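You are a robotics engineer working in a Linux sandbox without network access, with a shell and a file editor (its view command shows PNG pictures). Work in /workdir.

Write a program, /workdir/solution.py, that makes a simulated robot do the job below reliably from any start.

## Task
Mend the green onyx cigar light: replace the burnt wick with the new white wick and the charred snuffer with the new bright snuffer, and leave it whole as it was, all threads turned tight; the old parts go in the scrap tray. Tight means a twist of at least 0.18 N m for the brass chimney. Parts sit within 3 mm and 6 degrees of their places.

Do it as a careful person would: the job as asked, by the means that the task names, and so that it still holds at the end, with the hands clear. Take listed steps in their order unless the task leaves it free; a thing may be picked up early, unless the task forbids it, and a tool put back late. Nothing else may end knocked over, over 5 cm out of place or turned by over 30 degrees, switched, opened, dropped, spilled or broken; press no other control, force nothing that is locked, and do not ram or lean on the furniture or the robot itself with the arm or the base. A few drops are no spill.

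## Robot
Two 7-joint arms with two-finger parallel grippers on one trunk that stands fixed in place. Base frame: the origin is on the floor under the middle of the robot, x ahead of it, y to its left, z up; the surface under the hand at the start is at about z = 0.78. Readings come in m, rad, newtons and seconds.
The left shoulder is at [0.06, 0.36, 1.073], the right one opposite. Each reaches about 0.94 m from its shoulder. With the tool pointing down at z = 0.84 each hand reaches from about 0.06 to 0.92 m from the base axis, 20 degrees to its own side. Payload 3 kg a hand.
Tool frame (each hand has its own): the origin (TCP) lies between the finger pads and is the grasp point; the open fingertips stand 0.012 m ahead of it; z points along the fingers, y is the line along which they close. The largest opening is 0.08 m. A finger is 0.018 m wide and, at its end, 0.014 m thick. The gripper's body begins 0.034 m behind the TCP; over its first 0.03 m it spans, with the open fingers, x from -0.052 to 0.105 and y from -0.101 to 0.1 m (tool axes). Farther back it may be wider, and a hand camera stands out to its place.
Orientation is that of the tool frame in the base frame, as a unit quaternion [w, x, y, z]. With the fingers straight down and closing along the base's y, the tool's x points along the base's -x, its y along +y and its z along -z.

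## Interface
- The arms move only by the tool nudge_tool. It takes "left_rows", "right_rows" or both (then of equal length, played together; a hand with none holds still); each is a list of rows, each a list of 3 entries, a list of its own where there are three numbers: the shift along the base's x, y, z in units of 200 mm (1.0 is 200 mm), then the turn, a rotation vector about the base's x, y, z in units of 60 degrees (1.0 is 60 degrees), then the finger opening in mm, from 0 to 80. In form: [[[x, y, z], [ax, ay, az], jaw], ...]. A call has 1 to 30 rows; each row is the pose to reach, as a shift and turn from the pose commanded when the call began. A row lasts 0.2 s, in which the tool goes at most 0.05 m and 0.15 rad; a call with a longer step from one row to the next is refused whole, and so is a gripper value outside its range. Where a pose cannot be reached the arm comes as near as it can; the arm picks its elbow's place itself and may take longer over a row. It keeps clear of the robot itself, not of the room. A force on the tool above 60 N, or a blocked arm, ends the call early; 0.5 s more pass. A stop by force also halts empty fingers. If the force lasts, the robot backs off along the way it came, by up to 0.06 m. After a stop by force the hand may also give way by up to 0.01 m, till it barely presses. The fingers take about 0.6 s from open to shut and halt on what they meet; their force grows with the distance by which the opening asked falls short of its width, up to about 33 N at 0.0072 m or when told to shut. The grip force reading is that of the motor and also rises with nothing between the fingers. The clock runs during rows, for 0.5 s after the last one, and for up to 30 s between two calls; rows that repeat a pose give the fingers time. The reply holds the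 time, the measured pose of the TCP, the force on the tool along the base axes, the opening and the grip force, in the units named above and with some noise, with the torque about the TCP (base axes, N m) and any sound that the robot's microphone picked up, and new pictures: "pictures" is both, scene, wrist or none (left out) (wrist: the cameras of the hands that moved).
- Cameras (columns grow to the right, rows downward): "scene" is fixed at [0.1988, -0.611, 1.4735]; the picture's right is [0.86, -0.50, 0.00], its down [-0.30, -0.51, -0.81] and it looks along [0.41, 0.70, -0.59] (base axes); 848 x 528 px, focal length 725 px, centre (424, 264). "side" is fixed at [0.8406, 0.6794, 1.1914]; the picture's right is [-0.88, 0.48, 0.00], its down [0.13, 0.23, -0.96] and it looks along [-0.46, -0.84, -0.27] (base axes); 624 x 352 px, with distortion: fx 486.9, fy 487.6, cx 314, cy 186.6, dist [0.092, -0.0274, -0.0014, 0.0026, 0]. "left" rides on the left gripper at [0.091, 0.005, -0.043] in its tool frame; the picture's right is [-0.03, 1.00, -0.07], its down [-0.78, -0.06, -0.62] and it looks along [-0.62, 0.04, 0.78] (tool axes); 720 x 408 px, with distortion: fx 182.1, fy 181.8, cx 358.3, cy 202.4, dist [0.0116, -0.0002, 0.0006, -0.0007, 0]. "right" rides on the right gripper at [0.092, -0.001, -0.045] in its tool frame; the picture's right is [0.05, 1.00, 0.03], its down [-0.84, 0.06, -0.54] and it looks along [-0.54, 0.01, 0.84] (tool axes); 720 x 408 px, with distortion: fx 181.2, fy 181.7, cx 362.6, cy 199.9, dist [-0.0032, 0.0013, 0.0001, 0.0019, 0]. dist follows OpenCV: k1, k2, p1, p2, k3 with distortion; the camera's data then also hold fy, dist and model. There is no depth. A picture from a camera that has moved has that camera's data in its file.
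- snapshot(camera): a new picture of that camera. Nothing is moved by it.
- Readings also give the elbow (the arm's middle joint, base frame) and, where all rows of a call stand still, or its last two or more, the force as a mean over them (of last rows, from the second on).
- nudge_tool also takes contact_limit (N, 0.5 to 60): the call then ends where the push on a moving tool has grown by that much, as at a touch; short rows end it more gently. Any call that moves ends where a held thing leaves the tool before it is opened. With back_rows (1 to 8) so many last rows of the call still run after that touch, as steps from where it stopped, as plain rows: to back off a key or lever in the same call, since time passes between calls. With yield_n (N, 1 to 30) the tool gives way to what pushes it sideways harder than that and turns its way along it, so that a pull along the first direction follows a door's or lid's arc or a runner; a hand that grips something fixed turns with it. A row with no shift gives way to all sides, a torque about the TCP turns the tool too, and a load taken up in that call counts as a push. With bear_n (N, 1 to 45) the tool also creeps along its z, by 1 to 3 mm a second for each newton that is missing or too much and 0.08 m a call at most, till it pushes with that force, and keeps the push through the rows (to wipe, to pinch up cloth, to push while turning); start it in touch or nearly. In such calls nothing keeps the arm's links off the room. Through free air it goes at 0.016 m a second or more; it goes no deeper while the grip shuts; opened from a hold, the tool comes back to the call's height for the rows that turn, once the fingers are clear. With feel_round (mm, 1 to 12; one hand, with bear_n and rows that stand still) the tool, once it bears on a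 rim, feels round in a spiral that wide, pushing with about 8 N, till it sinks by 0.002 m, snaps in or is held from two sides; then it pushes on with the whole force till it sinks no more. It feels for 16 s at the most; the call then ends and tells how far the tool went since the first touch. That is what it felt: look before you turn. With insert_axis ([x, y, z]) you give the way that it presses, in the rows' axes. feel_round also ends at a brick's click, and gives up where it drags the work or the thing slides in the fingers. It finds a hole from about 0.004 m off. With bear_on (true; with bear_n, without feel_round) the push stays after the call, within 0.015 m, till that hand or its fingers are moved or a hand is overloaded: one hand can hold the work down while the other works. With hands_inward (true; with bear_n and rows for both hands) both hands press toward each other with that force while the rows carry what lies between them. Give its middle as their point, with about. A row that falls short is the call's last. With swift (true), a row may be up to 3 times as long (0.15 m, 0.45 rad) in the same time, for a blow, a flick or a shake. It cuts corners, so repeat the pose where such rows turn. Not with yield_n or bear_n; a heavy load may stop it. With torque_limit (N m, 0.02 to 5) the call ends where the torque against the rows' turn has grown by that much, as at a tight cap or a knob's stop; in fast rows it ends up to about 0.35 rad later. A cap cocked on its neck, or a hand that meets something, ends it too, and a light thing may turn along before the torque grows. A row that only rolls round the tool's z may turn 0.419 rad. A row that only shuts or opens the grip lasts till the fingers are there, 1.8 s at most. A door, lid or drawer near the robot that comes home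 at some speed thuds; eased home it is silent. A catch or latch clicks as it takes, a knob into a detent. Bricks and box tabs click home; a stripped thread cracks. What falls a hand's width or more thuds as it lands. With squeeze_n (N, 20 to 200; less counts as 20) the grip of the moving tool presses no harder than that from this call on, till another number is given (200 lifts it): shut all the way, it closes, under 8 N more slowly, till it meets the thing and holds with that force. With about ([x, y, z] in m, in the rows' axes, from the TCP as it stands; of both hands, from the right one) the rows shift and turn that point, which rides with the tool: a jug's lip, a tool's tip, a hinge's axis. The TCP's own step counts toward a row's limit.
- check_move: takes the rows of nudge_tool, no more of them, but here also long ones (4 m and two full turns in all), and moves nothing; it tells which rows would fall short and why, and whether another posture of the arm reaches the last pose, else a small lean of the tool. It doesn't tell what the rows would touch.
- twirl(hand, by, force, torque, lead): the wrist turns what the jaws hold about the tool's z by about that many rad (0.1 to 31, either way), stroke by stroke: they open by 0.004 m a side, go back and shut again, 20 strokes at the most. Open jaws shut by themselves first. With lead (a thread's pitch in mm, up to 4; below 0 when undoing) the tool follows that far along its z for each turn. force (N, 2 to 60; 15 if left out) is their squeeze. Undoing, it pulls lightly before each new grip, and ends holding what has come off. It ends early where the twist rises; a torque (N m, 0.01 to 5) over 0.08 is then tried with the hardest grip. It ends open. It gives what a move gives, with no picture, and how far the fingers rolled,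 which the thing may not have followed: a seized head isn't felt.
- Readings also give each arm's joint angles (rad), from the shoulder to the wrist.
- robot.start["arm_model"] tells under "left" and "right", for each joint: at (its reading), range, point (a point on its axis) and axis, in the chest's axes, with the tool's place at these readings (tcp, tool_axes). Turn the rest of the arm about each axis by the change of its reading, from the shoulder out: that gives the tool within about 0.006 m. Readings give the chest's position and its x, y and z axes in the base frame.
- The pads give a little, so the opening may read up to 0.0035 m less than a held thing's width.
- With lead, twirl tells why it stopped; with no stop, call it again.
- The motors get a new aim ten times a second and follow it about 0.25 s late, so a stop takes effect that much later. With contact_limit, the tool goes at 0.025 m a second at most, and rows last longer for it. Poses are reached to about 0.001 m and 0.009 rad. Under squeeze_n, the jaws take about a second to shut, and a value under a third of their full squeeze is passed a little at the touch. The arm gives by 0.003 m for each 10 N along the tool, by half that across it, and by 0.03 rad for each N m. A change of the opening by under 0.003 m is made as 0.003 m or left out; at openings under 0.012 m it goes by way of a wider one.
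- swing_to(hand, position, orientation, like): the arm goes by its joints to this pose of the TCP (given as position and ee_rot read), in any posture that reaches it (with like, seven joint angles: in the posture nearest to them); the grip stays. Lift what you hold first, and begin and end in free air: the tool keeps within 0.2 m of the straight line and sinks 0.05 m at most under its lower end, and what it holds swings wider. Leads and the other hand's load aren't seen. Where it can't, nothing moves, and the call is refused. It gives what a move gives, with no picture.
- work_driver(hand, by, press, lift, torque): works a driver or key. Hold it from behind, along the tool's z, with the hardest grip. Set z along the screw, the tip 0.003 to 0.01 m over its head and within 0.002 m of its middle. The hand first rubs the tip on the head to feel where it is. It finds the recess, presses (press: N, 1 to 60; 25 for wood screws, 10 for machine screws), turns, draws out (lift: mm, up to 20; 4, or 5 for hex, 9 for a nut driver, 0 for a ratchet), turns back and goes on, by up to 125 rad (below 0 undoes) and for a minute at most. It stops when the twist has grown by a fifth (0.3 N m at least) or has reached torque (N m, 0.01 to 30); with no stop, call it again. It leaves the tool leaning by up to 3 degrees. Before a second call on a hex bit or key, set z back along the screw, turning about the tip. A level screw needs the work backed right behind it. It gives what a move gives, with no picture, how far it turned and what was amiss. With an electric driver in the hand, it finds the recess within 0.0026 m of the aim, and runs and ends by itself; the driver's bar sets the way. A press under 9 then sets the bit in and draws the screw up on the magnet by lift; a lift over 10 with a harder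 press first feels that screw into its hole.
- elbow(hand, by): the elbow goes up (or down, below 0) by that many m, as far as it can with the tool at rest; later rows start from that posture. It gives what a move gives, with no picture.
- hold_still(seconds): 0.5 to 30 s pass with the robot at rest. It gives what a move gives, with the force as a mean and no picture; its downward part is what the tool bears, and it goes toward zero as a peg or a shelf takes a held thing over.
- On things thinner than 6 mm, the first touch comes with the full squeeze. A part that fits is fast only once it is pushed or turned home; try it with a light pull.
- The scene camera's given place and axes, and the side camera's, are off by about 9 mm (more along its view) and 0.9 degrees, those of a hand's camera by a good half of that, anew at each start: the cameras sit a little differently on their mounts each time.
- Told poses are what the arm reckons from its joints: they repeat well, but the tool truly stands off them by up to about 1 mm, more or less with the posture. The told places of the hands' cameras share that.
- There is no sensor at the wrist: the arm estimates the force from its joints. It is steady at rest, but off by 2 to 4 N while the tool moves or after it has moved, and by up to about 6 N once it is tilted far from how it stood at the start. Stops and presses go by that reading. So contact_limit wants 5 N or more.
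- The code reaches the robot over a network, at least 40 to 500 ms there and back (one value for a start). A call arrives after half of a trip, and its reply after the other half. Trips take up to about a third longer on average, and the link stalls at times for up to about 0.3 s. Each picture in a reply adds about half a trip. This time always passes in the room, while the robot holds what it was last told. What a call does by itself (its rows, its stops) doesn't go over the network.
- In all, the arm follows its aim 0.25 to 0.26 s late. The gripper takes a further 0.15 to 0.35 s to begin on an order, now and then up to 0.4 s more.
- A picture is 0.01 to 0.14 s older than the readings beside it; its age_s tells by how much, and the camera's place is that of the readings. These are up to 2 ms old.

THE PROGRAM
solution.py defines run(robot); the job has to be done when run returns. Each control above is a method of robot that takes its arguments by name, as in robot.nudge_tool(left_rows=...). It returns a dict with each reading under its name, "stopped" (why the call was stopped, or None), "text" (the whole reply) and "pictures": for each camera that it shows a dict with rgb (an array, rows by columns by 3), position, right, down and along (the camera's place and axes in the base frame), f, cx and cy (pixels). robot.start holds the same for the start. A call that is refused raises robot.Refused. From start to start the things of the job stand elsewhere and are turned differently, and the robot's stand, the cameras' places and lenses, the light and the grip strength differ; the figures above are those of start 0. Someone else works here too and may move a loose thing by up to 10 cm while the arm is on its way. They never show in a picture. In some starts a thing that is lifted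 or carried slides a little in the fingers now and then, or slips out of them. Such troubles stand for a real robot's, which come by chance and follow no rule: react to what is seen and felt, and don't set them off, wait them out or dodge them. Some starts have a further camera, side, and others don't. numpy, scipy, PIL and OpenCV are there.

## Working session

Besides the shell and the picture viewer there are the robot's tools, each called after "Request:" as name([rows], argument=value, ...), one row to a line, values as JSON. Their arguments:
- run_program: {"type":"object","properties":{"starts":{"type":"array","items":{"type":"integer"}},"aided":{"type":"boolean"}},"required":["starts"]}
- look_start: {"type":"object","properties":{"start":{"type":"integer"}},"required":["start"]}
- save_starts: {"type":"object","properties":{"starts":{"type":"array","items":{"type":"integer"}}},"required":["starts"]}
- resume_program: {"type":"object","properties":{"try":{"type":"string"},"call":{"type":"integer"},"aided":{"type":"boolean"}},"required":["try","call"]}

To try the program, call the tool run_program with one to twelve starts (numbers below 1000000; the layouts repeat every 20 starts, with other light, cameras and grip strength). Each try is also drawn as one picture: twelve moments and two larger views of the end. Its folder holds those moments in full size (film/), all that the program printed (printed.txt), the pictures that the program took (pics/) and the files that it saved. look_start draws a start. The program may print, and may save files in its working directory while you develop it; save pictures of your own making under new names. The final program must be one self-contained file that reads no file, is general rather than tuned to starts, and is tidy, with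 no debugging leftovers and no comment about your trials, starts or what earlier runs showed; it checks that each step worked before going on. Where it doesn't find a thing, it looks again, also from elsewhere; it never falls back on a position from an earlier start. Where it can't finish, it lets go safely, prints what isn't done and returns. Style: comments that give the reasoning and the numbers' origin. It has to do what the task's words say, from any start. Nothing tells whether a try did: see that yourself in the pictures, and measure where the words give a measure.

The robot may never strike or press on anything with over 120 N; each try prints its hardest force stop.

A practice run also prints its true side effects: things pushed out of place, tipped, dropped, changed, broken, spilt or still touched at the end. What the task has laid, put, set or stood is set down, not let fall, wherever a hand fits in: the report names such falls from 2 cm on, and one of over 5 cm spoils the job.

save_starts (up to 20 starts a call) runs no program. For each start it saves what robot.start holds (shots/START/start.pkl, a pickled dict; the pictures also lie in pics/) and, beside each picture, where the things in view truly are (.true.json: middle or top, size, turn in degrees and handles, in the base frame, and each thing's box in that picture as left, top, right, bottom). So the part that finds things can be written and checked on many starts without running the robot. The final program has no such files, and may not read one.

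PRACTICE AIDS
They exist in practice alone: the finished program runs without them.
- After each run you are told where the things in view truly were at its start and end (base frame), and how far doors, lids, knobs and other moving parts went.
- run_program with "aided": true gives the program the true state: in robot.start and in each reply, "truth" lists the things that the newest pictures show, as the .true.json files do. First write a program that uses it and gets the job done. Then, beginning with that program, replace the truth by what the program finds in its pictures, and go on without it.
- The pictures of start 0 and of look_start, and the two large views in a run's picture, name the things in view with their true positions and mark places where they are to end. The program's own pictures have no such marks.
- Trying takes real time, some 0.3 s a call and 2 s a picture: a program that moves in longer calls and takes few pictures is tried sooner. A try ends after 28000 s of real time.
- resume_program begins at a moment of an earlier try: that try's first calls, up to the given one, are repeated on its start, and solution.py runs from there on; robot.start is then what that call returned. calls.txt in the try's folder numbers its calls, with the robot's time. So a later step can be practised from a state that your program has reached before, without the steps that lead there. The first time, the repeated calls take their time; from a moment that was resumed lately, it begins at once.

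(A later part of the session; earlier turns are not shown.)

```bash
cd /workdir && cat src/10_geometry.py src/20_arm.py src/30_shapes.py src/35_kit.py
```

```text
import contextlib
import copy
import itertools
from functools import cached_property, lru_cache, partial

import cv2
import numpy as np
from scipy.optimize import least_squares
from scipy.spatial import cKDTree
from scipy.spatial.transform import Rotation

MM = 0.001
DEG = np.pi / 180
X, Y, Z = np.eye(3)


class Trouble(Exception):
    """A step did not work; it may be tried again after a fresh look."""


class Dropped(Trouble):
    """What the hand held is no longer in it."""


class Moved(Trouble):
    """The work place has to be looked over anew."""


# ---------------------------------------------------------------- geometry

def unit(v):
    v = np.asarray(v, float)
    return v / np.maximum(np.linalg.norm(v, axis=-1, keepdims=True), 1e-12)


def turn(vector):
    """The rotation matrix of a rotation vector."""
    return cv2.Rodrigues(np.asarray(vector, float))[0]


def turn_vector(matrix):
    return Rotation.from_matrix(matrix).as_rotvec()


def angle_between(a, b):
    return float(np.arctan2(np.linalg.norm(np.cross(a, b)), np.dot(a, b)))


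def shortest_turn(a, b):
    """The rotation vector that takes direction a to direction b."""
    axis = np.cross(a, b)
    if np.linalg.norm(axis) < 1e-9:
        axis = np.cross(a, X if abs(a[0]) < 0.9 else Y)
    return unit(axis) * angle_between(a, b)


def heading(azimuth):
    return np.array([np.cos(azimuth), np.sin(azimuth), 0.0])


def grid(*ranges):
    """All combinations of the given coordinates, one to a row."""
    return np.stack(np.meshgrid(*ranges, indexing="ij"), -1).reshape(-1, len(ranges))


class Pose:
    """A frame: its origin p and its axes, the columns of R."""

    def __init__(self, p=(0, 0, 0), R=np.eye(3)):
        self.p = np.array(p, float)
        self.R = np.array(R, float)

    def __mul__(self, other):
        return Pose(self.p + self.R @ other.p, self.R @ other.R)

    def __add__(self, shift):
        return Pose(self.p + shift, self.R)

    def inverse(self):
        return Pose(-self.R.T @ self.p, self.R.T)

    def outer(self, points):
        """Points given in this frame, in the frame around it."""
        return np.asarray(points) @ self.R.T + self.p

    def inner(self, points):
        """Points given in the frame around this one, in this frame."""
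        return (np.asarray(points) - self.p) @ self.R

    @property
    def axis(self):
        return self.R[:, 2]

    @property
    def tilt(self):
        return angle_between(self.axis, Z)

    @property
    def yaw(self):
        return float(np.arctan2(self.R[1, 0], self.R[0, 0]))


def tool_down(azimuth, lean=0.0, sideways=0.0):
    """Tool axes with the fingers down and the hand's camera toward azimuth.

    With lean above 0 the wrist leans toward that azimuth, which lowers the
    camera; sideways rocks the hand along its closing line.
    """
    return (turn(Z * azimuth) @ turn(Y * lean) @ turn(X * sideways)
            @ np.diag([1.0, -1.0, -1.0]))


def between(a, b, step=0.04, whole_turns=0):
    """Poses on the straight way from a to b, each one row of nudge_tool apart.

    The tool's z swings the short way while the tool rolls about it; the roll
    may take the long way round (whole_turns), away from the wrist's stop.
    """
    swing = shortest_turn(a.axis, b.axis)
    rest = (turn(swing) @ a.R).T @ b.R
    roll = np.arctan2(rest[1, 0], rest[0, 0]) + 2 * np.pi * whole_turns
    # A row may turn by 0.15 rad; the two turns can add up.
    count = int(np.ceil(max(np.linalg.norm(b.p - a.p) / step,
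                            (np.linalg.norm(swing) + abs(roll)) / 0.145, 1)))
    return [Pose(a.p + t * (b.p - a.p), turn(t * swing) @ a.R @ turn(t * roll * Z))
            for t in np.arange(1, count + 1) / count]


# -------------------------------------------------------------- kinematics

class Arm:
    """The joints of one arm: which poses it reaches, and in what posture."""

    LIMIT_MARGIN = 0.10     # rad that every joint keeps from its stops
    LINK_RADIUS = 0.075     # m: half the forearm's thickness, and a little more

    def __init__(self, model, chest):
        self.zero = np.array(model["at"])
        self.low, self.high = np.array(model["range"]).T
        self.points = chest.outer(model["point"])
        self.axes = unit(np.array(model["axis"]) @ chest.R.T)
        self.tool = chest * Pose(model["tcp"], np.array(model["tool_axes"]).T)
        self.cross = np.array([np.cross(np.eye(3), axis) for axis in self.axes])
        self.shoulder = self.points[0]

    def forward(self, q):
        """For rows of joint angles: TCPs, tool axes, joint points, joint axes."""
        R, shift = np.tile(np.eye(3), (len(q), 1, 1)), np.zeros((len(q), 3))
        points, axes = [], []
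        for i, K in enumerate(self.cross):
            points.append(R @ self.points[i] + shift)
            axes.append(R @ self.axes[i])
            angle = (q[:, i] - self.zero[i])[:, None, None]
            R = R @ (np.eye(3) + np.sin(angle) * K + (1 - np.cos(angle)) * (K @ K))
            shift = points[-1] - R @ self.points[i]
        return R @ self.tool.p + shift, R @ self.tool.R, np.stack(points, 1), np.stack(axes, 1)

    def _step(self, q, p, R, ease=0.0):
        """One damped least-squares step toward p, R; also how far off q was.

        With ease, the spare freedom is spent on lowering the strain.
        """
        tcp, tool, points, axes = self.forward(q)
        lever = 0.3     # m: weighs a turn against a shift
        error = np.hstack([p - tcp, lever * turn_vector(R @ tool.transpose(0, 2, 1))])
        Jt = np.concatenate([np.cross(axes, tcp[:, None] - points), lever * axes], 2)
        J = Jt.transpose(0, 2, 1)
        drift = np.clip(-ease * (self._strains(q + 1e-4) - self._strains(q)) / 1e-4, -0.3, 0.3)
        wanted = error[..., None] - J @ drift[..., None]
        dq = drift + (Jt @ np.linalg.solve(J @ Jt + 2e-4 * np.eye(6), wanted))[..., 0]
        dq /= np.maximum(1, np.abs(dq).max(1, keepdims=True) / 0.6)
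        return np.clip(q + dq, self.low, self.high), np.linalg.norm(error, axis=1)

    def _strains(self, q):
        """A cost for each joint: nearness to a stop, a dropped elbow, a rolled forearm."""
        room = np.minimum(q - self.low, self.high - q)
        return 4 * np.maximum(0.6 - room, 0) ** 2 + np.array([0, 0, 0.5, 0, 0.05, 0, 0]) * q ** 2

    def strain(self, q):
        return self._strains(q).sum(-1)

    def _sound(self, q):
        """Off the stops, and bent at the elbow (it is straight at 0.47 rad)."""
        room = np.minimum(q - self.low, self.high - q).min(1)
        return (room > self.LIMIT_MARGIN) & (q[:, 3] > 0.75)

    def postures(self, poses):
        """The easiest posture for each pose and its strain (inf: out of reach)."""
        wrists = [(0.0, 0.8), (1.4, 1.3), (-1.4, 1.3)]     # first guesses for joints 5 and 6
        p = np.repeat([pose.p for pose in poses], len(wrists), 0)
        R = np.repeat([pose.R for pose in poses], len(wrists), 0)
        q = np.array([[0, 0.3, 0, 1.9, a, b, 0] for a, b in wrists] * len(poses))
        reach = p - 0.2 * R[:, :, 2] - self.shoulder
        q[:, 0] = np.arctan2(reach[:, 1], reach[:, 0]) * self.axes[0, 2]
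        middle = (self.low[6] + self.high[6]) / 2
        for i in range(32):
            if i % 4 == 0 and i < 16:
                # Let the last joint take up the roll at once, by either way round.
                _, tool, _, axes = self.forward(q)
                rest = tool.transpose(0, 2, 1) @ R
                roll = np.arctan2(rest[:, 1, 0] - rest[:, 0, 1], rest[:, 0, 0] + rest[:, 1, 1])
                q[:, 6] += roll * (axes[:, 6] * tool[:, :, 2]).sum(1)
                q[:, 6] = (q[:, 6] - middle + np.pi) % (2 * np.pi) + middle - np.pi
            q, error = self._step(q, p, R, ease=0.3 if i < 27 else 0.0)
        strain = np.where((error < MM) & self._sound(q), self.strain(q), np.inf)
        best = strain.reshape(len(poses), -1).argmin(1) + np.arange(len(poses)) * len(wrists)
        return q[best], strain[best]

    def follow(self, q, path):
        """The postures along a path from q, or None where the arm would jam."""
        q, postures = np.array([q]), []
        for pose in path:
            for _ in range(3):
                q, error = self._step(q, pose.p, pose.R)
            if error[0] > 3 * MM or np.minimum(q - self.low, self.high - q).min() < 0.02:
                return None
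            postures.append(q[0])
        return postures

    def links(self, q):
        """Centres of balls of LINK_RADIUS that cover the wrist and forearm."""
        points = self.forward(np.array([q]))[2][0]
        return points[5] + np.linspace(0, 1, 7)[:, None] * (points[3] - points[5])



# ------------------------------------------------------------------ shapes
# A shape gives its edges as an eye sees them (points and directions), tells
# which points it hides from an eye, and has a cloud of points on its surface.

def spaced(a, b, step):
    """Points about a step apart on the line from a to b, ends left out."""
    count = max(1, round(np.linalg.norm(np.subtract(b, a)) / step))
    return a + (np.arange(count)[:, None] + 0.5) / count * np.subtract(b, a)


def span_in_boxes(boxes, points, eye):
    """Where the line from each point (0) to the eye (1) enters and leaves each box."""
    ways = (eye - points)[:, None, :, None]
    cuts = (boxes - points[:, None, :, None]) / np.where(abs(ways) < 1e-9, 1e-9, ways)
    return np.maximum(cuts.min(3).max(2), 0), np.minimum(cuts.max(3).min(2), 1)


class Boxes:
    """Upright boxes (x0, x1, y0, y1, z0, z1, in mm); with a step, their edges count."""

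    def __init__(self, *boxes, step=None, spacing=6):
        self.boxes = np.array(boxes, float).reshape(-1, 3, 2)
        self.spacing = spacing
        self.corners = np.array([grid(*box) for box in self.boxes])
        lines = [(point, unit(b - a)) for corners in self.corners if step
                 for a, b in itertools.combinations(np.unique(corners, axis=0), 2)
                 if np.count_nonzero(a != b) == 1 for point in spaced(a, b, step)]
        self.lines = np.array(lines).reshape(-1, 2, 3)

    def edges(self, eye):
        return self.lines[:, 0], self.lines[:, 1]

    def hides(self, points, eye):
        enter, leave = span_in_boxes(self.boxes, points, eye)
        inside = np.where(leave < 1, leave - enter, 0)      # a camera looks out of its own box
        return inside.max(1) * np.linalg.norm(eye - points, axis=1) > 0.5

    def distances(self, points):
        """From each box to the nearest of the points; below 0 where one is inside."""
        out = np.abs(points[:, None] - self.boxes.mean(2)) - np.ptp(self.boxes, axis=2) / 2
        return (np.linalg.norm(np.maximum(out, 0), axis=2)
                + np.minimum(out.max(2), 0)).min(0, initial=1000)

    @cached_property
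    def cloud(self):
        skins = []
        for box in self.boxes:
            points = grid(*[np.linspace(a, b, int(np.ceil((b - a) / self.spacing)) + 1)
                            for a, b in box])
            skins.append(points[(points[:, :, None] == box).any((1, 2))])
        return np.vstack(skins)


class Lathe:
    """A body turned about z: (radius, height) corners in mm, bottom up and round."""

    CELL = 0.1      # mm: grain of the table that tells inside from outside

    def __init__(self, *outline, step=2.0):
        self.outline = np.array(outline, float)
        self.radius, self.top = self.outline.max(0)
        self.bounds = np.array([[[-self.radius, self.radius]] * 2
                                + [[self.outline[:, 1].min(), self.top]]])
        inside = np.zeros((int(self.top / self.CELL) + 2, int(1.5 * self.radius / self.CELL)), "u1")
        cv2.fillPoly(inside, [np.round(self.outline / self.CELL).astype(np.int32)], 1)
        self.inside = cv2.erode(inside, np.ones((5, 5))) > 0    # its own skin hides nothing
        self.middle = self.CELL * np.average(np.arange(len(inside)),    # height of its centre of mass
                                             weights=inside @ np.arange(inside.shape[1]))

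        sides = [(a, b) for a, b in zip(self.outline, np.roll(self.outline, -1, 0))
                 if a[0] + b[0] > 0]
        self.flanks = np.array([(*point, *unit(b - a)) for a, b in sides
                                if b[1] - a[1] > step / 2 for point in spaced(a, b, step)])
        # Points round each corner, with the normals of the two faces that meet there.
        self.rings = np.array([
            [b[0] * out + b[1] * Z] + [dz * out - dr * Z for dr, dz in (unit(b - a), unit(d - c))]
            for (a, b), (c, d) in zip(sides, sides[1:] + sides[:1]) if b[0] > 0
            for out in self._round(b[0], step)])
        self.cloud = np.array([r * out + z * Z for a, b in sides
                               for r, z in (a, *spaced(a, b, 5)[1:]) for out in self._round(r, 5)])

    @staticmethod
    def _round(radius, step):
        """Directions to points a step apart on a circle."""
        count = int(2 * np.pi * radius / step) + 1
        return [heading(2 * np.pi * i / count) for i in range(count)]

    def edges(self, eye):
        # A corner shows where it is sharp (over 40 degrees) or where the outline runs along it.
        ring, before, after = self.rings.transpose(1, 0, 2)
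        facing = sum(((eye - ring) * normal).sum(1) > 0 for normal in (before, after))
        ring = ring[(facing == 1) | (facing == 2) & ((before * after).sum(1) < np.cos(40 * DEG))]
        points, ways = [ring], [unit(np.cross(Z, ring))]
        # The line of sight grazes a flank where it is square to the normal (dz, -dr).
        r, z, dr, dz = self.flanks.T
        cosine = (r + dr / dz * (eye[2] - z)) / max(np.hypot(*eye[:2]), 1e-6)
        grazed = abs(cosine) < 1
        for side in (1, -1):
            angle = np.arctan2(eye[1], eye[0]) + side * np.arccos(np.clip(cosine, -1, 1))
            points.append(np.c_[r * np.cos(angle), r * np.sin(angle), z][grazed])
            ways.append(np.c_[dr * np.cos(angle), dr * np.sin(angle), dz][grazed])
        return np.vstack(points), np.vstack(ways)

    def hides(self, points, eye):
        enter, leave = span_in_boxes(self.bounds, points, eye)
        hidden = (leave > enter)[:, 0]
        along = (enter + (leave - enter) * np.linspace(0.1, 0.98, 16) ** 1.5)[hidden]
        probes = points[hidden, None] + along[..., None] * (eye - points)[hidden, None]
        cells = np.array([probes[..., 2], np.hypot(probes[..., 0], probes[..., 1])]) / self.CELL
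        hidden[hidden] = self.inside[tuple(cells.astype(int))].any(1)
        return hidden


class Thing:
    """Shapes that stand somewhere (pose; None while unknown) at some scale (m a mm)."""

    def __init__(self, name, *shapes, pose=None, scale=MM):
        self.name, self.shapes, self.pose, self.scale = name, shapes, pose, scale

    def at(self, pose, scale=None):
        """A copy of the thing in another place."""
        other = copy.copy(self)
        other.pose, other.scale = pose, scale or self.scale
        return other

    def outer(self, points):
        return self.pose.outer(self.scale * np.asarray(points))

    def inner(self, points):
        return self.pose.inner(points) / self.scale

    def cloud(self):
        return self.outer(np.vstack([shape.cloud for shape in self.shapes]))

    def hides(self, points, eye):
        points, eye = self.inner(points), self.inner(eye)
        return np.any([shape.hides(points, eye) for shape in self.shapes], 0)

    def edges(self, eye, screens=()):
        """The edges that neither the thing itself nor a screen hides from the eye."""
        points, ways = map(np.vstack, zip(*[shape.edges(self.inner(eye)) for shape in self.shapes]))
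        points, ways = self.outer(points), ways @ self.pose.R.T
        for screen in (self, *screens):
            seen = ~screen.hides(points, eye)
            points, ways = points[seen], ways[seen]
        return points, ways


@lru_cache(maxsize=None)
def gripper_boxes(gap):
    """The gripper in its tool frame with the fingers gap mm apart.

    The first six boxes are the fingers, which thicken toward their roots. The
    ends are as specified; the rest is measured in pictures of the hand.
    """
    fingers = [(-half, half, *sorted((side * gap / 2, side * (gap / 2 + thick))), z0, z1)
               for half, thick, z0, z1 in ((9, 14, -10, 12), (10, 20, -22, -10), (10.5, 26, -34, -22))
               for side in (1, -1)]
    return Boxes(*fingers,
                 (-15, 15, -101, 101, -60, -34), (-21, 21, -102, 102, -100, -50),    # body
                 (-52, -20, -16, 16, -82, -44),                                      # plug box
                 (72, 108, -16, 16, -82, -44), (20, 80, -6, 6, -100, -66),           # camera
                 (-44, 44, -44, 44, -230, -100), (-30, 30, -88, 88, -155, -105),     # wrist
                 spacing=8)


def gripper(pose, gap):
    return Thing("gripper", gripper_boxes(round(gap / MM)), pose=pose)


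# ----------------------------------------------------------------- the kit
# Sizes in mm, measured in close pictures, for a kit whose onyx foot is 80 mm
# wide. Kits differ by one scale, which the cameras find.

class Part(Thing):
    """A loose, round part of the lighter.

    seat: height of its foot over the board when it is in its place.
    grip: radius that the pads take, and the height under which they must not reach.
    rests: the tilts, in degrees, in which it can come to rest.
    tone: weights on the logarithms of red, green and blue that make it stand out.
    proud: how far above its seat it stays till it is screwed or pressed home.
    """

    def __init__(self, name, lathe, seat, grip, rests, tone, proud=0):
        super().__init__(name, lathe)
        self.lathe, self.seat, self.rests, self.tone = lathe, seat, rests, tone
        self.grip_radius, self.grip_height = grip
        self.proud = proud

    @property
    def middle(self):
        return self.outer(self.lathe.middle * Z)

    @property
    def top(self):
        """The height of its highest point."""
        return self.cloud()[:, 2].max()

    @property
    def underside(self):
        """The height of its lowest point."""
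        r, z = self.lathe.outline.T
        tilt = self.pose.tilt
        return self.pose.p[2] + self.scale * (z * np.cos(tilt) - r * np.sin(tilt)).min()

    def resting(self, spot, tilt=0.0, azimuth=0.0):
        """A copy that rests with its middle over spot, its top tipped toward azimuth."""
        part = self.at(Pose(spot, turn(azimuth * Z) @ turn(tilt * Y)))
        return part.at(part.pose + (spot - np.array([*part.middle[:2], part.underside])))


BOARD_THICKNESS, FELT_LENGTH = 11.5, 392
BOARD_HALF = np.array([102.5, 201.5])
BOARD = (Boxes((-97.3, 97.3, -196, 196, 0, 0), step=8, spacing=400),             # felt
         Boxes(*[(x, x, -201.5, 201.5, -9, -3) for x in (-102.5, 102.5)],          # sides
               *[(-102.5, 102.5, y, y, -9, -3) for y in (-201.5, 201.5)]),
         Boxes(*[(-37.3, -10.7, y, y + 26.6, 0, 34.5) for y in (-178, -117)], step=5))   # blocks
LIGHTER_ON_BOARD = np.array([48, 0, 0])
ONYX_HALF, ONYX_TOP, NECK_TOP = 40, 22, 68
LIGHTER = (Boxes((-40, 40, -40, 40, 0, ONYX_TOP), step=5),
           Boxes(*[(x, x + 21, y, y + 21, 0, 9) for x in (-48, 27) for y in (-48, 27)]),    # cleats
           Boxes((-3.5, 3.5, -26.5, -15.5, 57, 83.5), spacing=3),                           # flint wheel
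           Lathe((0, 22), (28.5, 22), (28.5, 24), (25, 24), (25, 54), (26, 54), (26, 57),
                 (14, 60), (11, 61), (11, 68), (5.4, 68), (5.4, 40), (0, 40), step=2.5))
TRAY_HALF, TRAY_FLOOR = np.array([44.5, 59.5]), 4
TRAY = (Boxes(*[(*sorted((side * 44.5, side * 47.5)), -50, 50, 17, 17) for side in (1, -1)],
              *[(-35, 35, *sorted((side * 59.5, side * 62.5)), 17, 17) for side in (1, -1)], step=5),)
WICK = Lathe((0, 0), (2.2, 0), (2.2, 24), (3.8, 24), (4.7, 25.5), (4.7, 33.8), (7.6, 33.8),
             (7.6, 36.6), (5, 36.6), (5, 48), (2.2, 48), (2.2, 58.5), (0, 58.5))
COLLAR = Lathe((5.6, 0), (9, 0), (9, 13), (5.6, 13))
CHIMNEY = Lathe((11.5, 0), (14, 0), (14, 26), (14.6, 26), (14.6, 38), (11.5, 38))
SNUFFER = Lathe((0, 0), (9.8, 0), (11, 1.2), (11, 6.6), (14.2, 6.6), (14.1, 14), (12.3, 18.5),
                (7.5, 21.6), (2.6, 23.8), (5.7, 27.3), (5.7, 31.2), (2.5, 33.7), (0, 33.7))
FLANGE_HEIGHT, KNOB_RADIUS, KNOB_HEIGHT = 35.2, 5.6, 29.4
THREAD_PITCH, THREAD_TURNS = 1.5, 3.3
BRASS, SOOT, STEEL = (0.5, 0.5, -1), (-0.3, -0.7, 0), (0, 0, 1)


class Bench:
    """The things of the job, where they were last seen."""

    def __init__(self):
        self.board, self.tray = Thing("board", *BOARD), Thing("scrap tray", *TRAY)
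        self.lighter = Thing("lighter", *LIGHTER)
        self.collar = Part("collar", COLLAR, 70.5, (9, 2.5), (0, 90), STEEL)
        self.chimney = Part("chimney", CHIMNEY, 61, (14.6, 26), (0, 90, 180), BRASS, 5.5)
        self.old_wick, self.new_wick = (
            Part(name, WICK, 34, (5, 37.6), (0, 90), tone)
            for name, tone in (("burnt wick", SOOT), ("white wick", BRASS)))
        self.old_snuffer, self.new_snuffer = (
            Part(name, SNUFFER, 92.6, (14.2, 6.5), (0, 57, 90, 117), tone, 2)
            for name, tone in (("charred snuffer", SOOT), ("bright snuffer", BRASS)))
        self.parts = [self.old_wick, self.collar, self.chimney, self.old_snuffer,
                      self.new_wick, self.new_snuffer]
        self.stack = self.parts[:4]     # what is on the lighter, from the bottom up
        self.felt = []                  # points where something unseen was touched

    def things(self, *but):
        return [thing for thing in (self.board, self.lighter, self.tray, *self.parts)
                if thing.pose and thing.name not in [other.name for other in but]]

    def seated(self, part):
        return part.at(self.lighter.pose + self.lighter.scale * part.seat * Z)

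    def sits(self, part, home=True):
        """Whether a part is in its seat; unless home, it may still stand proud of it."""
        if part not in self.stack:
            return False
        off = part.middle - self.seated(part).middle
        off[2] -= 0 if home else np.clip(off[2], 0, part.proud * part.scale)
        return np.linalg.norm(off) < 3 * MM and part.pose.tilt < 6 * DEG

    def summit(self, but=None):
        """The height of the lighter's middle: its neck, or the highest part on it."""
        return max([self.lighter.outer(NECK_TOP * Z)[2]]
                   + [part.top for part in self.stack if part is not but])

    def in_tray(self, part):
        return part not in self.stack and (abs(self.tray.inner(part.cloud())[:, :2]) < TRAY_HALF).all()

    def set_lighter(self, pose, scale):
        """Moves the lighter along with what is on it."""
        before = self.lighter.at(self.lighter.pose)
        self.lighter.pose = pose
        for thing in (self.lighter, *self.parts):
            thing.scale = scale
        for part in self.stack:
            part.pose = (Pose(self.lighter.outer(before.inner(part.pose.p)), part.pose.R)
                         if part.pose else self.seated(part).pose)

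    def floor(self, points):
        """The height of what lies under each point: table, board, tray or onyx."""
        heights = np.full(np.shape(points)[:-1], self.board.outer(-BOARD_THICKNESS * Z)[2])
        for thing, half, top in ((self.board, BOARD_HALF, 0), (self.tray, TRAY_HALF, TRAY_FLOOR),
                                 (self.lighter, ONYX_HALF, ONYX_TOP)):
            if thing.pose:
                over = (abs(thing.inner(points)[..., :2]) <= half).all(-1)
                heights = np.where(over, thing.outer(top * Z)[2], heights)
        return heights
```

```bash
cd /workdir && cat src/40_cameras.py src/45_fitting.py src/47_search.py
```

```text
# ----------------------------------------------------------------- cameras

class View:
    """One picture with its camera. A hand's view also knows the gripper in it."""

    def __init__(self, picture, mount=None, screens=()):
        self.rgb = np.ascontiguousarray(picture["rgb"], np.uint8)
        u, _, vt = np.linalg.svd(np.array([picture[key] for key in ("right", "down", "along")]).T)
        self.told = Pose(picture["position"], u @ vt)
        self.pose = self.told * (mount or Pose())
        self.focal = np.array([picture["f"], picture.get("fy", picture["f"])], float)
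        self.centre = np.array([picture["cx"], picture["cy"]], float)
        self.distortion = np.array(picture.get("dist", np.zeros(5)), float)
        self.screens = list(screens)

    def project(self, points):
        """Pixels of points; far outside the picture where the lens model ends."""
        local = self.pose.inner(points)
        depth = np.maximum(local[..., 2], 1e-4)
        x, y = local[..., 0] / depth, local[..., 1] / depth
        k1, k2, p1, p2, k3 = self.distortion
        r2 = x * x + y * y
        gain = 1 + r2 * (k1 + r2 * (k2 + r2 * k3))
        pixels = np.stack([x * gain + 2 * p1 * x * y + p2 * (r2 + 2 * x * x),
                           y * gain + 2 * p2 * x * y + p1 * (r2 + 2 * y * y)], -1)
        # Beyond 58 degrees off the axis the polynomial may fold back.
        return np.where(r2[..., None] < 2.6, pixels * self.focal + self.centre, -1000)

    def shows(self, pixels):
        return ((pixels > 2) & (pixels < np.array(self.rgb.shape[1::-1]) - 3)).all(-1)

    @staticmethod
    def read(image, pixels):
        """An image's values at a table of pixels; 0 outside."""
        return cv2.remap(image, pixels.astype(np.float32), None, cv2.INTER_LINEAR)

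    @cached_property
    def gradients(self):
        """The colour gradient's products xx, yy and xy at each pixel.

        The root of the brightness makes edges in shadow count as well.
        """
        image = cv2.GaussianBlur(np.sqrt(self.rgb.astype(np.float32) + 10), None, 0.6)
        gx, gy = (cv2.Scharr(image, -1, *order) / 32 for order in ((1, 0), (0, 1)))
        return np.dstack([(gx * gx).sum(2), (gy * gy).sum(2), (gx * gy).sum(2)])

    @cached_property
    def grain(self):
        """The gradient that noise and plain textures reach; an edge has more."""
        return max(2.5 * float(np.sqrt(np.median(self.gradients[::3, ::3, :2].sum(2)))), 0.2)

    @cached_property
    def bearings(self):
        """Cosine and sine of twice the edge's angle, fading out where there is no edge.

        Compared with an expected edge this gives 1 on a match and 0 on average
        in clutter, however strong.
        """
        xx, yy, xy = cv2.split(cv2.GaussianBlur(self.gradients, None, 0.6))
        return np.dstack([xx - yy, 2 * xy]) / (xx + yy + self.grain ** 2)[..., None]

    @cached_property
    def green(self):
        """Felt: hues from 90 to 185 degrees leave room for any colour cast."""
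        hsv = cv2.cvtColor(cv2.blur(self.rgb, (3, 3)), cv2.COLOR_RGB2HSV)
        return cv2.inRange(hsv, (45, 35, 20), (92, 255, 255)) // 255


def level_grid(centre, half, step):
    """A square table of points on the level plane through centre."""
    offsets = np.arange(-half, half, step)
    return centre + grid(offsets, offsets, [0.0]).reshape(len(offsets), -1, 3)


def disc(radius):
    return cv2.getStructuringElement(cv2.MORPH_ELLIPSE, (2 * int(radius) + 1,) * 2)


def find_mount(views, centre):
    """How a hand's camera truly sits against its told place, from its own pictures.

    Two lines of sight to one spot must meet. The spots are matched in pictures
    redrawn as from above, where wood grain looks alike from all sides.
    """
    sift = cv2.SIFT_create(2500, contrastThreshold=0.012, enable_precise_upscale=True)
    plane = level_grid(centre, 0.33, MM)
    spots = []
    for view in views:
        pixels = view.project(plane)
        above = view.read(cv2.cvtColor(view.rgb, cv2.COLOR_RGB2GRAY), pixels)
        keys, marks = sift.detectAndCompute(
            above, cv2.erode(view.shows(pixels).astype("u1"), np.ones((15, 15))))
        if len(keys) > 10:
            points = plane[0, 0] + MM * np.array([(key.pt[1], key.pt[0], 0) for key in keys])
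            spots.append((view.told, unit(view.pose.inner(points)), marks))
    pairs = [(a.p, a.R, rays_a[best.queryIdx], b.p, b.R, rays_b[best.trainIdx])
             for (a, rays_a, marks_a), (b, rays_b, marks_b) in itertools.combinations(spots, 2)
             for best, second in cv2.BFMatcher().knnMatch(marks_a, marks_b, k=2)
             if best.distance < 0.75 * second.distance]
    if len(pairs) < 60:
        raise Trouble("the hand's pictures have too little in common")
    pa, Ra, ray_a, pb, Rb, ray_b = map(np.array, zip(*pairs))

    def misses(x):
        """The angle by which each pair of lines misses."""
        a = np.einsum("nij,nj->ni", Ra, ray_a @ turn(x[3:]).T)
        b = np.einsum("nij,nj->ni", Rb, ray_b @ turn(x[3:]).T)
        base = pb - pa + (Rb - Ra) @ x[:3]
        return (np.cross(a, b) * base).sum(1) / np.sqrt(
            (np.cross(a, base) ** 2 + np.cross(b, base) ** 2).sum(1) + 1e-12)

    x = np.zeros(6)
    for gate, noise in ((0.08, 0.01), (0.02, 0.003), (0.008, 0.0015)):     # false matches drop out
        good = abs(misses(x)) < gate
        x = least_squares(lambda x: misses(x)[good], x, loss="cauchy", f_scale=noise).x
    log("mount", len(pairs), good.sum(), x[:3] / MM, x[3:] / DEG, np.median(abs(misses(x)[good])) * 1000)  # DEV
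    return Pose(x[:3], turn(x[3:]))


def find_felt(views):
    """Roughly, the board's pose and scale, from its green felt.

    Its height is the one at which the views agree best on where the green is.
    """
    def votes(z, step):
        plane = level_grid(np.array([0.6, 0, z]), 0.55, step)     # all that the arms reach
        pixels = [view.project(plane) for view in views]
        return (plane, sum(view.read(view.green, p).astype(int) for view, p in zip(views, pixels)),
                sum(view.shows(p) for view, p in zip(views, pixels)))

    def felt(green, shown, step):
        """The largest green patch; pieces that a thing on the board parts count as one."""
        mask = cv2.morphologyEx(((green >= 2) & (2 * green > shown)).astype("u1"),
                                cv2.MORPH_OPEN, disc(0.012 / step))
        labels = cv2.connectedComponents(cv2.dilate(mask, disc(0.06 / step)))[1]
        return mask & (labels == np.bincount(labels.ravel(), mask.ravel()).argmax())

    def agreement(z):
        _, green, shown = votes(z, 0.008)
        near = cv2.dilate(felt(green, shown, 0.008), disc(10)) > 0
        return (green * (green - 1))[near].sum() / ((green * (shown - 1))[near].sum() + 500)

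    plane, green, shown = votes(max(np.arange(0.6, 0.95, 0.006), key=agreement), 0.003)
    points = plane[felt(green, shown, 0.003) > 0]
    if len(points) * 0.003 ** 2 < 0.02:     # m2: a quarter of the felt
        raise Trouble("the green board is not in sight")
    corners = cv2.boxPoints(cv2.minAreaRect(points[:, :2].astype(np.float32)))
    long_side = max(corners[1] - corners[0], corners[2] - corners[1], key=np.linalg.norm)
    scale = float(np.linalg.norm(long_side)) / FELT_LENGTH
    if not 0.8 < scale / MM < 1.2:          # a wrong height would show as a wrong size
        raise Trouble("the green patch does not have the board's size")
    yaw = np.arctan2(long_side[1], long_side[0]) % np.pi - np.pi / 2
    return Pose((*corners.mean(0), points[0, 2]), turn(yaw * Z)), scale


# ------------------------------------------------- fitting shapes to edges

def seen_edges(things, view, screens):
    """The things' edges that a view shows: points, pixels, normals in the picture, weights.

    An edge counts by the length that it shows, and little unless it is an
    outline: brass against brass is faint.
    """
    eye, found = view.pose.p, []
    for thing in things:
        others = [other for other in things if other is not thing]
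        points, ways = thing.edges(eye, [*view.screens, *screens, *others])
        weights = (np.linalg.norm(np.cross(ways, unit(points - eye)), axis=1)
                   * np.where(thing.hides(points, 2 * points - eye), 0.25, 1))
        found.append((points, ways, weights))
    points, ways, weights = map(np.concatenate, zip(*found))
    pixels = view.project(points)
    normals = unit(view.project(points + 1e-4 * ways) - pixels)[:, ::-1] * (1, -1)
    shown = view.shows(pixels)
    return points[shown], pixels[shown], normals[shown], weights[shown]


def doubled(normals):
    return np.stack([normals[:, 0] ** 2 - normals[:, 1] ** 2, 2 * normals.prod(1)], -1)


def match(things, views, screens=()):
    """How well the views bear the things' edges out: about 0 by chance, 1 at best."""
    total, count = 0, 10      # a few edges prove little
    for view in views:
        _, pixels, normals, weights = seen_edges(things, view, screens)
        if len(pixels):
            total += weights @ (view.read(view.bearings, pixels[None])[0] * doubled(normals)).sum(1)
            count += weights.sum()
    return float(total / count)


def nearest_edges(view, pixels, normals, window):
    """How far along each normal the picture has an edge, and how sure that is (0 to 1)."""
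    offsets = np.arange(-np.ceil(2.5 * window), np.ceil(2.5 * window) + 0.1, 0.5)
    xx, yy, xy = cv2.split(view.read(view.gradients, pixels[:, None]
                                     + offsets[:, None] * normals[:, None]))
    cosine, sine = doubled(normals).T[..., None]
    strength = cv2.blur((xx - yy) * cosine + 2 * xy * sine - 0.4 * (xx + yy), (3, 1))
    before, here, after = strength[:, :-2], strength[:, 1:-1], strength[:, 2:]
    peaks = (here > before) & (here >= after) & (here > 0)
    found = offsets[1:-1] + 0.25 * (after - before) / np.where(peaks, 2 * here - before - after, np.inf)
    weights = peaks * here / (abs(here) + view.grain ** 2) * np.exp(-0.5 * (found / window) ** 2)
    total = weights.sum(1)
    return (weights * found).sum(1) / (total + 1e-9), total / (total + 0.4)


def fit(things, views, screens, reach, shift, rotation=(0, 0, 0), growth=0.0):
    """Copies of the things, moved as one till their edges lie on those in the views.

    Edges are first sought within reach (m), then ever more narrowly. shift (m),
    rotation (rad) and growth say how far each is expected to be off; 0 holds it.
    """
    spread = np.array([*np.broadcast_to(shift, 3), *rotation, growth])
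    moved = np.zeros(7)
    for stage in range(9):
        centre = np.vstack([thing.cloud() for thing in things]).mean(0)
        matrix, vector = np.eye(7), -moved
        for view in views:
            points, pixels, normals, weights = seen_edges(things, view, screens)
            if not len(points):
                continue
            # Pixels that each edge moves for a shift of its point along x, y and z.
            slopes = ((view.project(points[:, None] + 1e-4 * np.eye(3)) - pixels[:, None])
                      * normals[:, None]).sum(2).clip(-1, 1) / 1e-4
            pixels_per_m = np.median(np.linalg.norm(slopes, axis=1))
            noise = np.hypot(0.7, 0.3 * MM * pixels_per_m)      # of the picture and of the shape
            window = max(noise, reach * 0.65 ** stage * pixels_per_m)
            offsets, sure = nearest_edges(view, pixels, normals, window)
            arms = points - centre
            rows = np.c_[slopes, np.cross(arms, slopes), (arms * slopes).sum(1)] * spread
            weighted = rows.T * sure * weights / (4 * noise ** 2)   # some 4 neighbours err alike
            matrix, vector = matrix + weighted @ rows, vector + weighted @ offsets
        step = np.linalg.solve(matrix, vector)
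        moved = moved + step
        step = step * spread
        R, gain = turn(step[3:6]), 1 + step[6]
        things = [thing.at(Pose(centre + step[:3] + gain * R @ (thing.pose.p - centre),
                                R @ thing.pose.R), gain * thing.scale) for thing in things]
    return things


# --------------------------------------------------------------- searching

def best_shift(variants, views, reach, step):
    """Of all variants of a thing and all level shifts within reach, the best match."""
    shifts = level_grid(np.zeros(3), reach, step).reshape(-1, 3)
    scores = []
    for thing in variants:
        total, count = np.zeros(len(shifts)), 10
        for view in views:
            points, _, normals, weights = (a[::2] for a in seen_edges([thing], view, ()))
            if len(points):
                bearings = view.read(view.bearings, view.project(points + shifts[:, None]))
                total += bearings.reshape(len(shifts), -1) @ (weights[:, None] * doubled(normals)).ravel()
                count += weights.sum()
        scores.append(total / count)
    variant, shift = np.unravel_index(np.argmax(scores), np.shape(scores))
    return variants[variant].at(variants[variant].pose + shifts[shift])


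def peaks(scores, spacing, count):
    """Indices of the highest local peaks of a table."""
    rows, columns = np.nonzero((scores == cv2.dilate(scores, disc(spacing))) & (scores > 0))
    return sorted(zip(rows, columns), key=lambda index: -scores[index])[:count]


def in_most_views(views, plane, measure):
    """A measure of the pictures redrawn on a plane, as reached in most views of each spot."""
    values = []
    for view in views:
        pixels = view.project(plane)
        picture = cv2.remap(view.rgb, pixels.astype(np.float32), None, cv2.INTER_LINEAR,
                            borderMode=cv2.BORDER_REPLICATE)
        values.append(np.where(view.shows(pixels), measure(picture), np.inf))
    values = np.sort(values, 0)
    count = np.isfinite(values).sum(0)
    return np.where(count >= 2, np.take_along_axis(values, count[None] // 3, 0)[0], 0).astype("f4")


def work_area(bench, step):
    """Spots on the board and the table, and which lie near enough to hold a thing."""
    plane = level_grid(bench.board.pose.p, 0.4, step)
    plane[..., 2] = bench.floor(plane)
    # Things start up to 7 cm beside the board and may be moved by 10 more.
    return plane, (abs(bench.board.inner(plane)[..., :2]) < BOARD_HALF + 170).all(-1)


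def find_tray(bench, views):
    """The tray, sought by its rim round the greyest patches; and its match."""
    def greyness(rgb):
        return np.maximum(0, 100 - cv2.cvtColor(rgb, cv2.COLOR_RGB2HSV)[..., 1].astype(float))

    plane, near = work_area(bench, 0.005)
    grey = cv2.blur(in_most_views(views, plane + 0.01 * Z, greyness), (17, 17)) * near
    screens, found = bench.things(bench.tray), []
    for index in peaks(grey, 10, 3):
        variants = [bench.tray.at(Pose(plane[index], turn(yaw * DEG * Z)), bench.board.scale)
                    for yaw in range(0, 180, 5)]
        tray = fit([best_shift(variants, views, 0.03, 0.003)], views, screens,
                   0.005, (0.01, 0.01, 0.0001), (0, 0, 0.1))
        found.append((tray[0], match(tray, views, screens)))
    return max(found, key=lambda pair: pair[1], default=(None, 0))


def tone_step(part, views):
    """By how much the part's middle has more of its tone than the ground round it."""
    steps = []
    for view in views:
        sight = unit(part.middle - view.pose.p)
        ring = np.array([turn(sight * angle * DEG) @ unit(np.cross(sight, X))
                         for angle in range(0, 360, 20)]) * part.scale
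        pixels = view.project(part.middle + [0.6 * part.grip_radius * ring,
                                             (part.lathe.radius + 9) * ring])
        if view.shows(pixels).all():
            inner, outer = np.median(np.log(view.read(view.rgb, pixels) + 15.0) @ part.tone, 1)
            steps.append(inner - outer)
    return float(np.median(steps)) if steps else 0.0


def likeness(bench, part, views):
    """The match of a part's edges, raised or lowered by up to 0.25 for its tone."""
    return match([part], views, bench.things(part)) + 0.25 * np.tanh(tone_step(part, views) / 0.5)


def settle(bench, part, views):
    """A loose part fitted to the views, and its likeness."""
    tipping = 0.1 if np.sin(part.pose.tilt) > 0.2 else 0.01       # what stands, stands straight
    part = fit([part], views, bench.things(part), 0.002,
               (0.005, 0.005, 0.001), (tipping, tipping, 0.2))[0]
    return part, likeness(bench, part, views)


def try_rest(bench, part, spot, tilt, views):
    """The part as it best rests with this tilt near a spot, and its likeness."""
    # Headings so close that the part's ends move by under 6 mm from one to the next.
    headings = np.arange(0, 360, 600 // part.lathe.top) * DEG if np.sin(tilt) > 0.1 else [0.0]
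    variants = [part.resting(spot, tilt, azimuth) for azimuth in headings]
    return settle(bench, best_shift(variants, views, 0.011, 0.002), views)


def blobs(table, radius):
    """How much a table falls off to all sides of each cell; ridges and steps give nothing."""
    smooth = cv2.GaussianBlur(table, None, 0.7 * radius)
    xx, yy, xy = (cv2.Sobel(smooth, -1, *order) for order in ((2, 0), (0, 2), (1, 1)))
    return -(xx + yy) / 2 - np.hypot((xx - yy) / 2, xy)


def find_part(bench, part, views, count=5):
    """Likely places of a loose part with their likenesses, the best first.

    Its shape is tried, in all ways that it can rest, where a blob at its height
    stands out from the ground in most views, by the part's tone or by any.
    """
    def tone(rgb):
        return cv2.morphologyEx((np.log(rgb + 15.0) @ part.tone).astype("f4"),
                                cv2.MORPH_TOPHAT, disc(12))

    def contrast(rgb):
        ground = cv2.medianBlur(rgb, 35)        # 7 cm: twice the widest part
        return np.linalg.norm(np.sqrt(rgb + 10.0) - np.sqrt(ground + 10.0), axis=2)

    step = 0.002
    plane, near = work_area(bench, step)
    found = []
    for tilt in np.array(part.rests) * DEG:
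        lift = part.resting(np.zeros(3), tilt).middle
        spots = []
        for cue in (tone, contrast):
            table = blobs(in_most_views(views, plane + lift, cue), part.lathe.radius * MM / step)
            tops = np.array([plane[index] for index in peaks(table * near, 5, 60)]).reshape(-1, 3)
            covered = np.any([thing.hides(tops + lift, plane[0, 0] + 100 * Z)
                              for thing in bench.things(part)], 0)
            spots += [spot for spot in tops[~covered][:count]
                      if all(np.linalg.norm(spot - other) > 0.006 for other in spots)]
        found += [try_rest(bench, part, spot, tilt, views) for spot in spots]
    return sorted(found, key=lambda pair: -pair[1])
```

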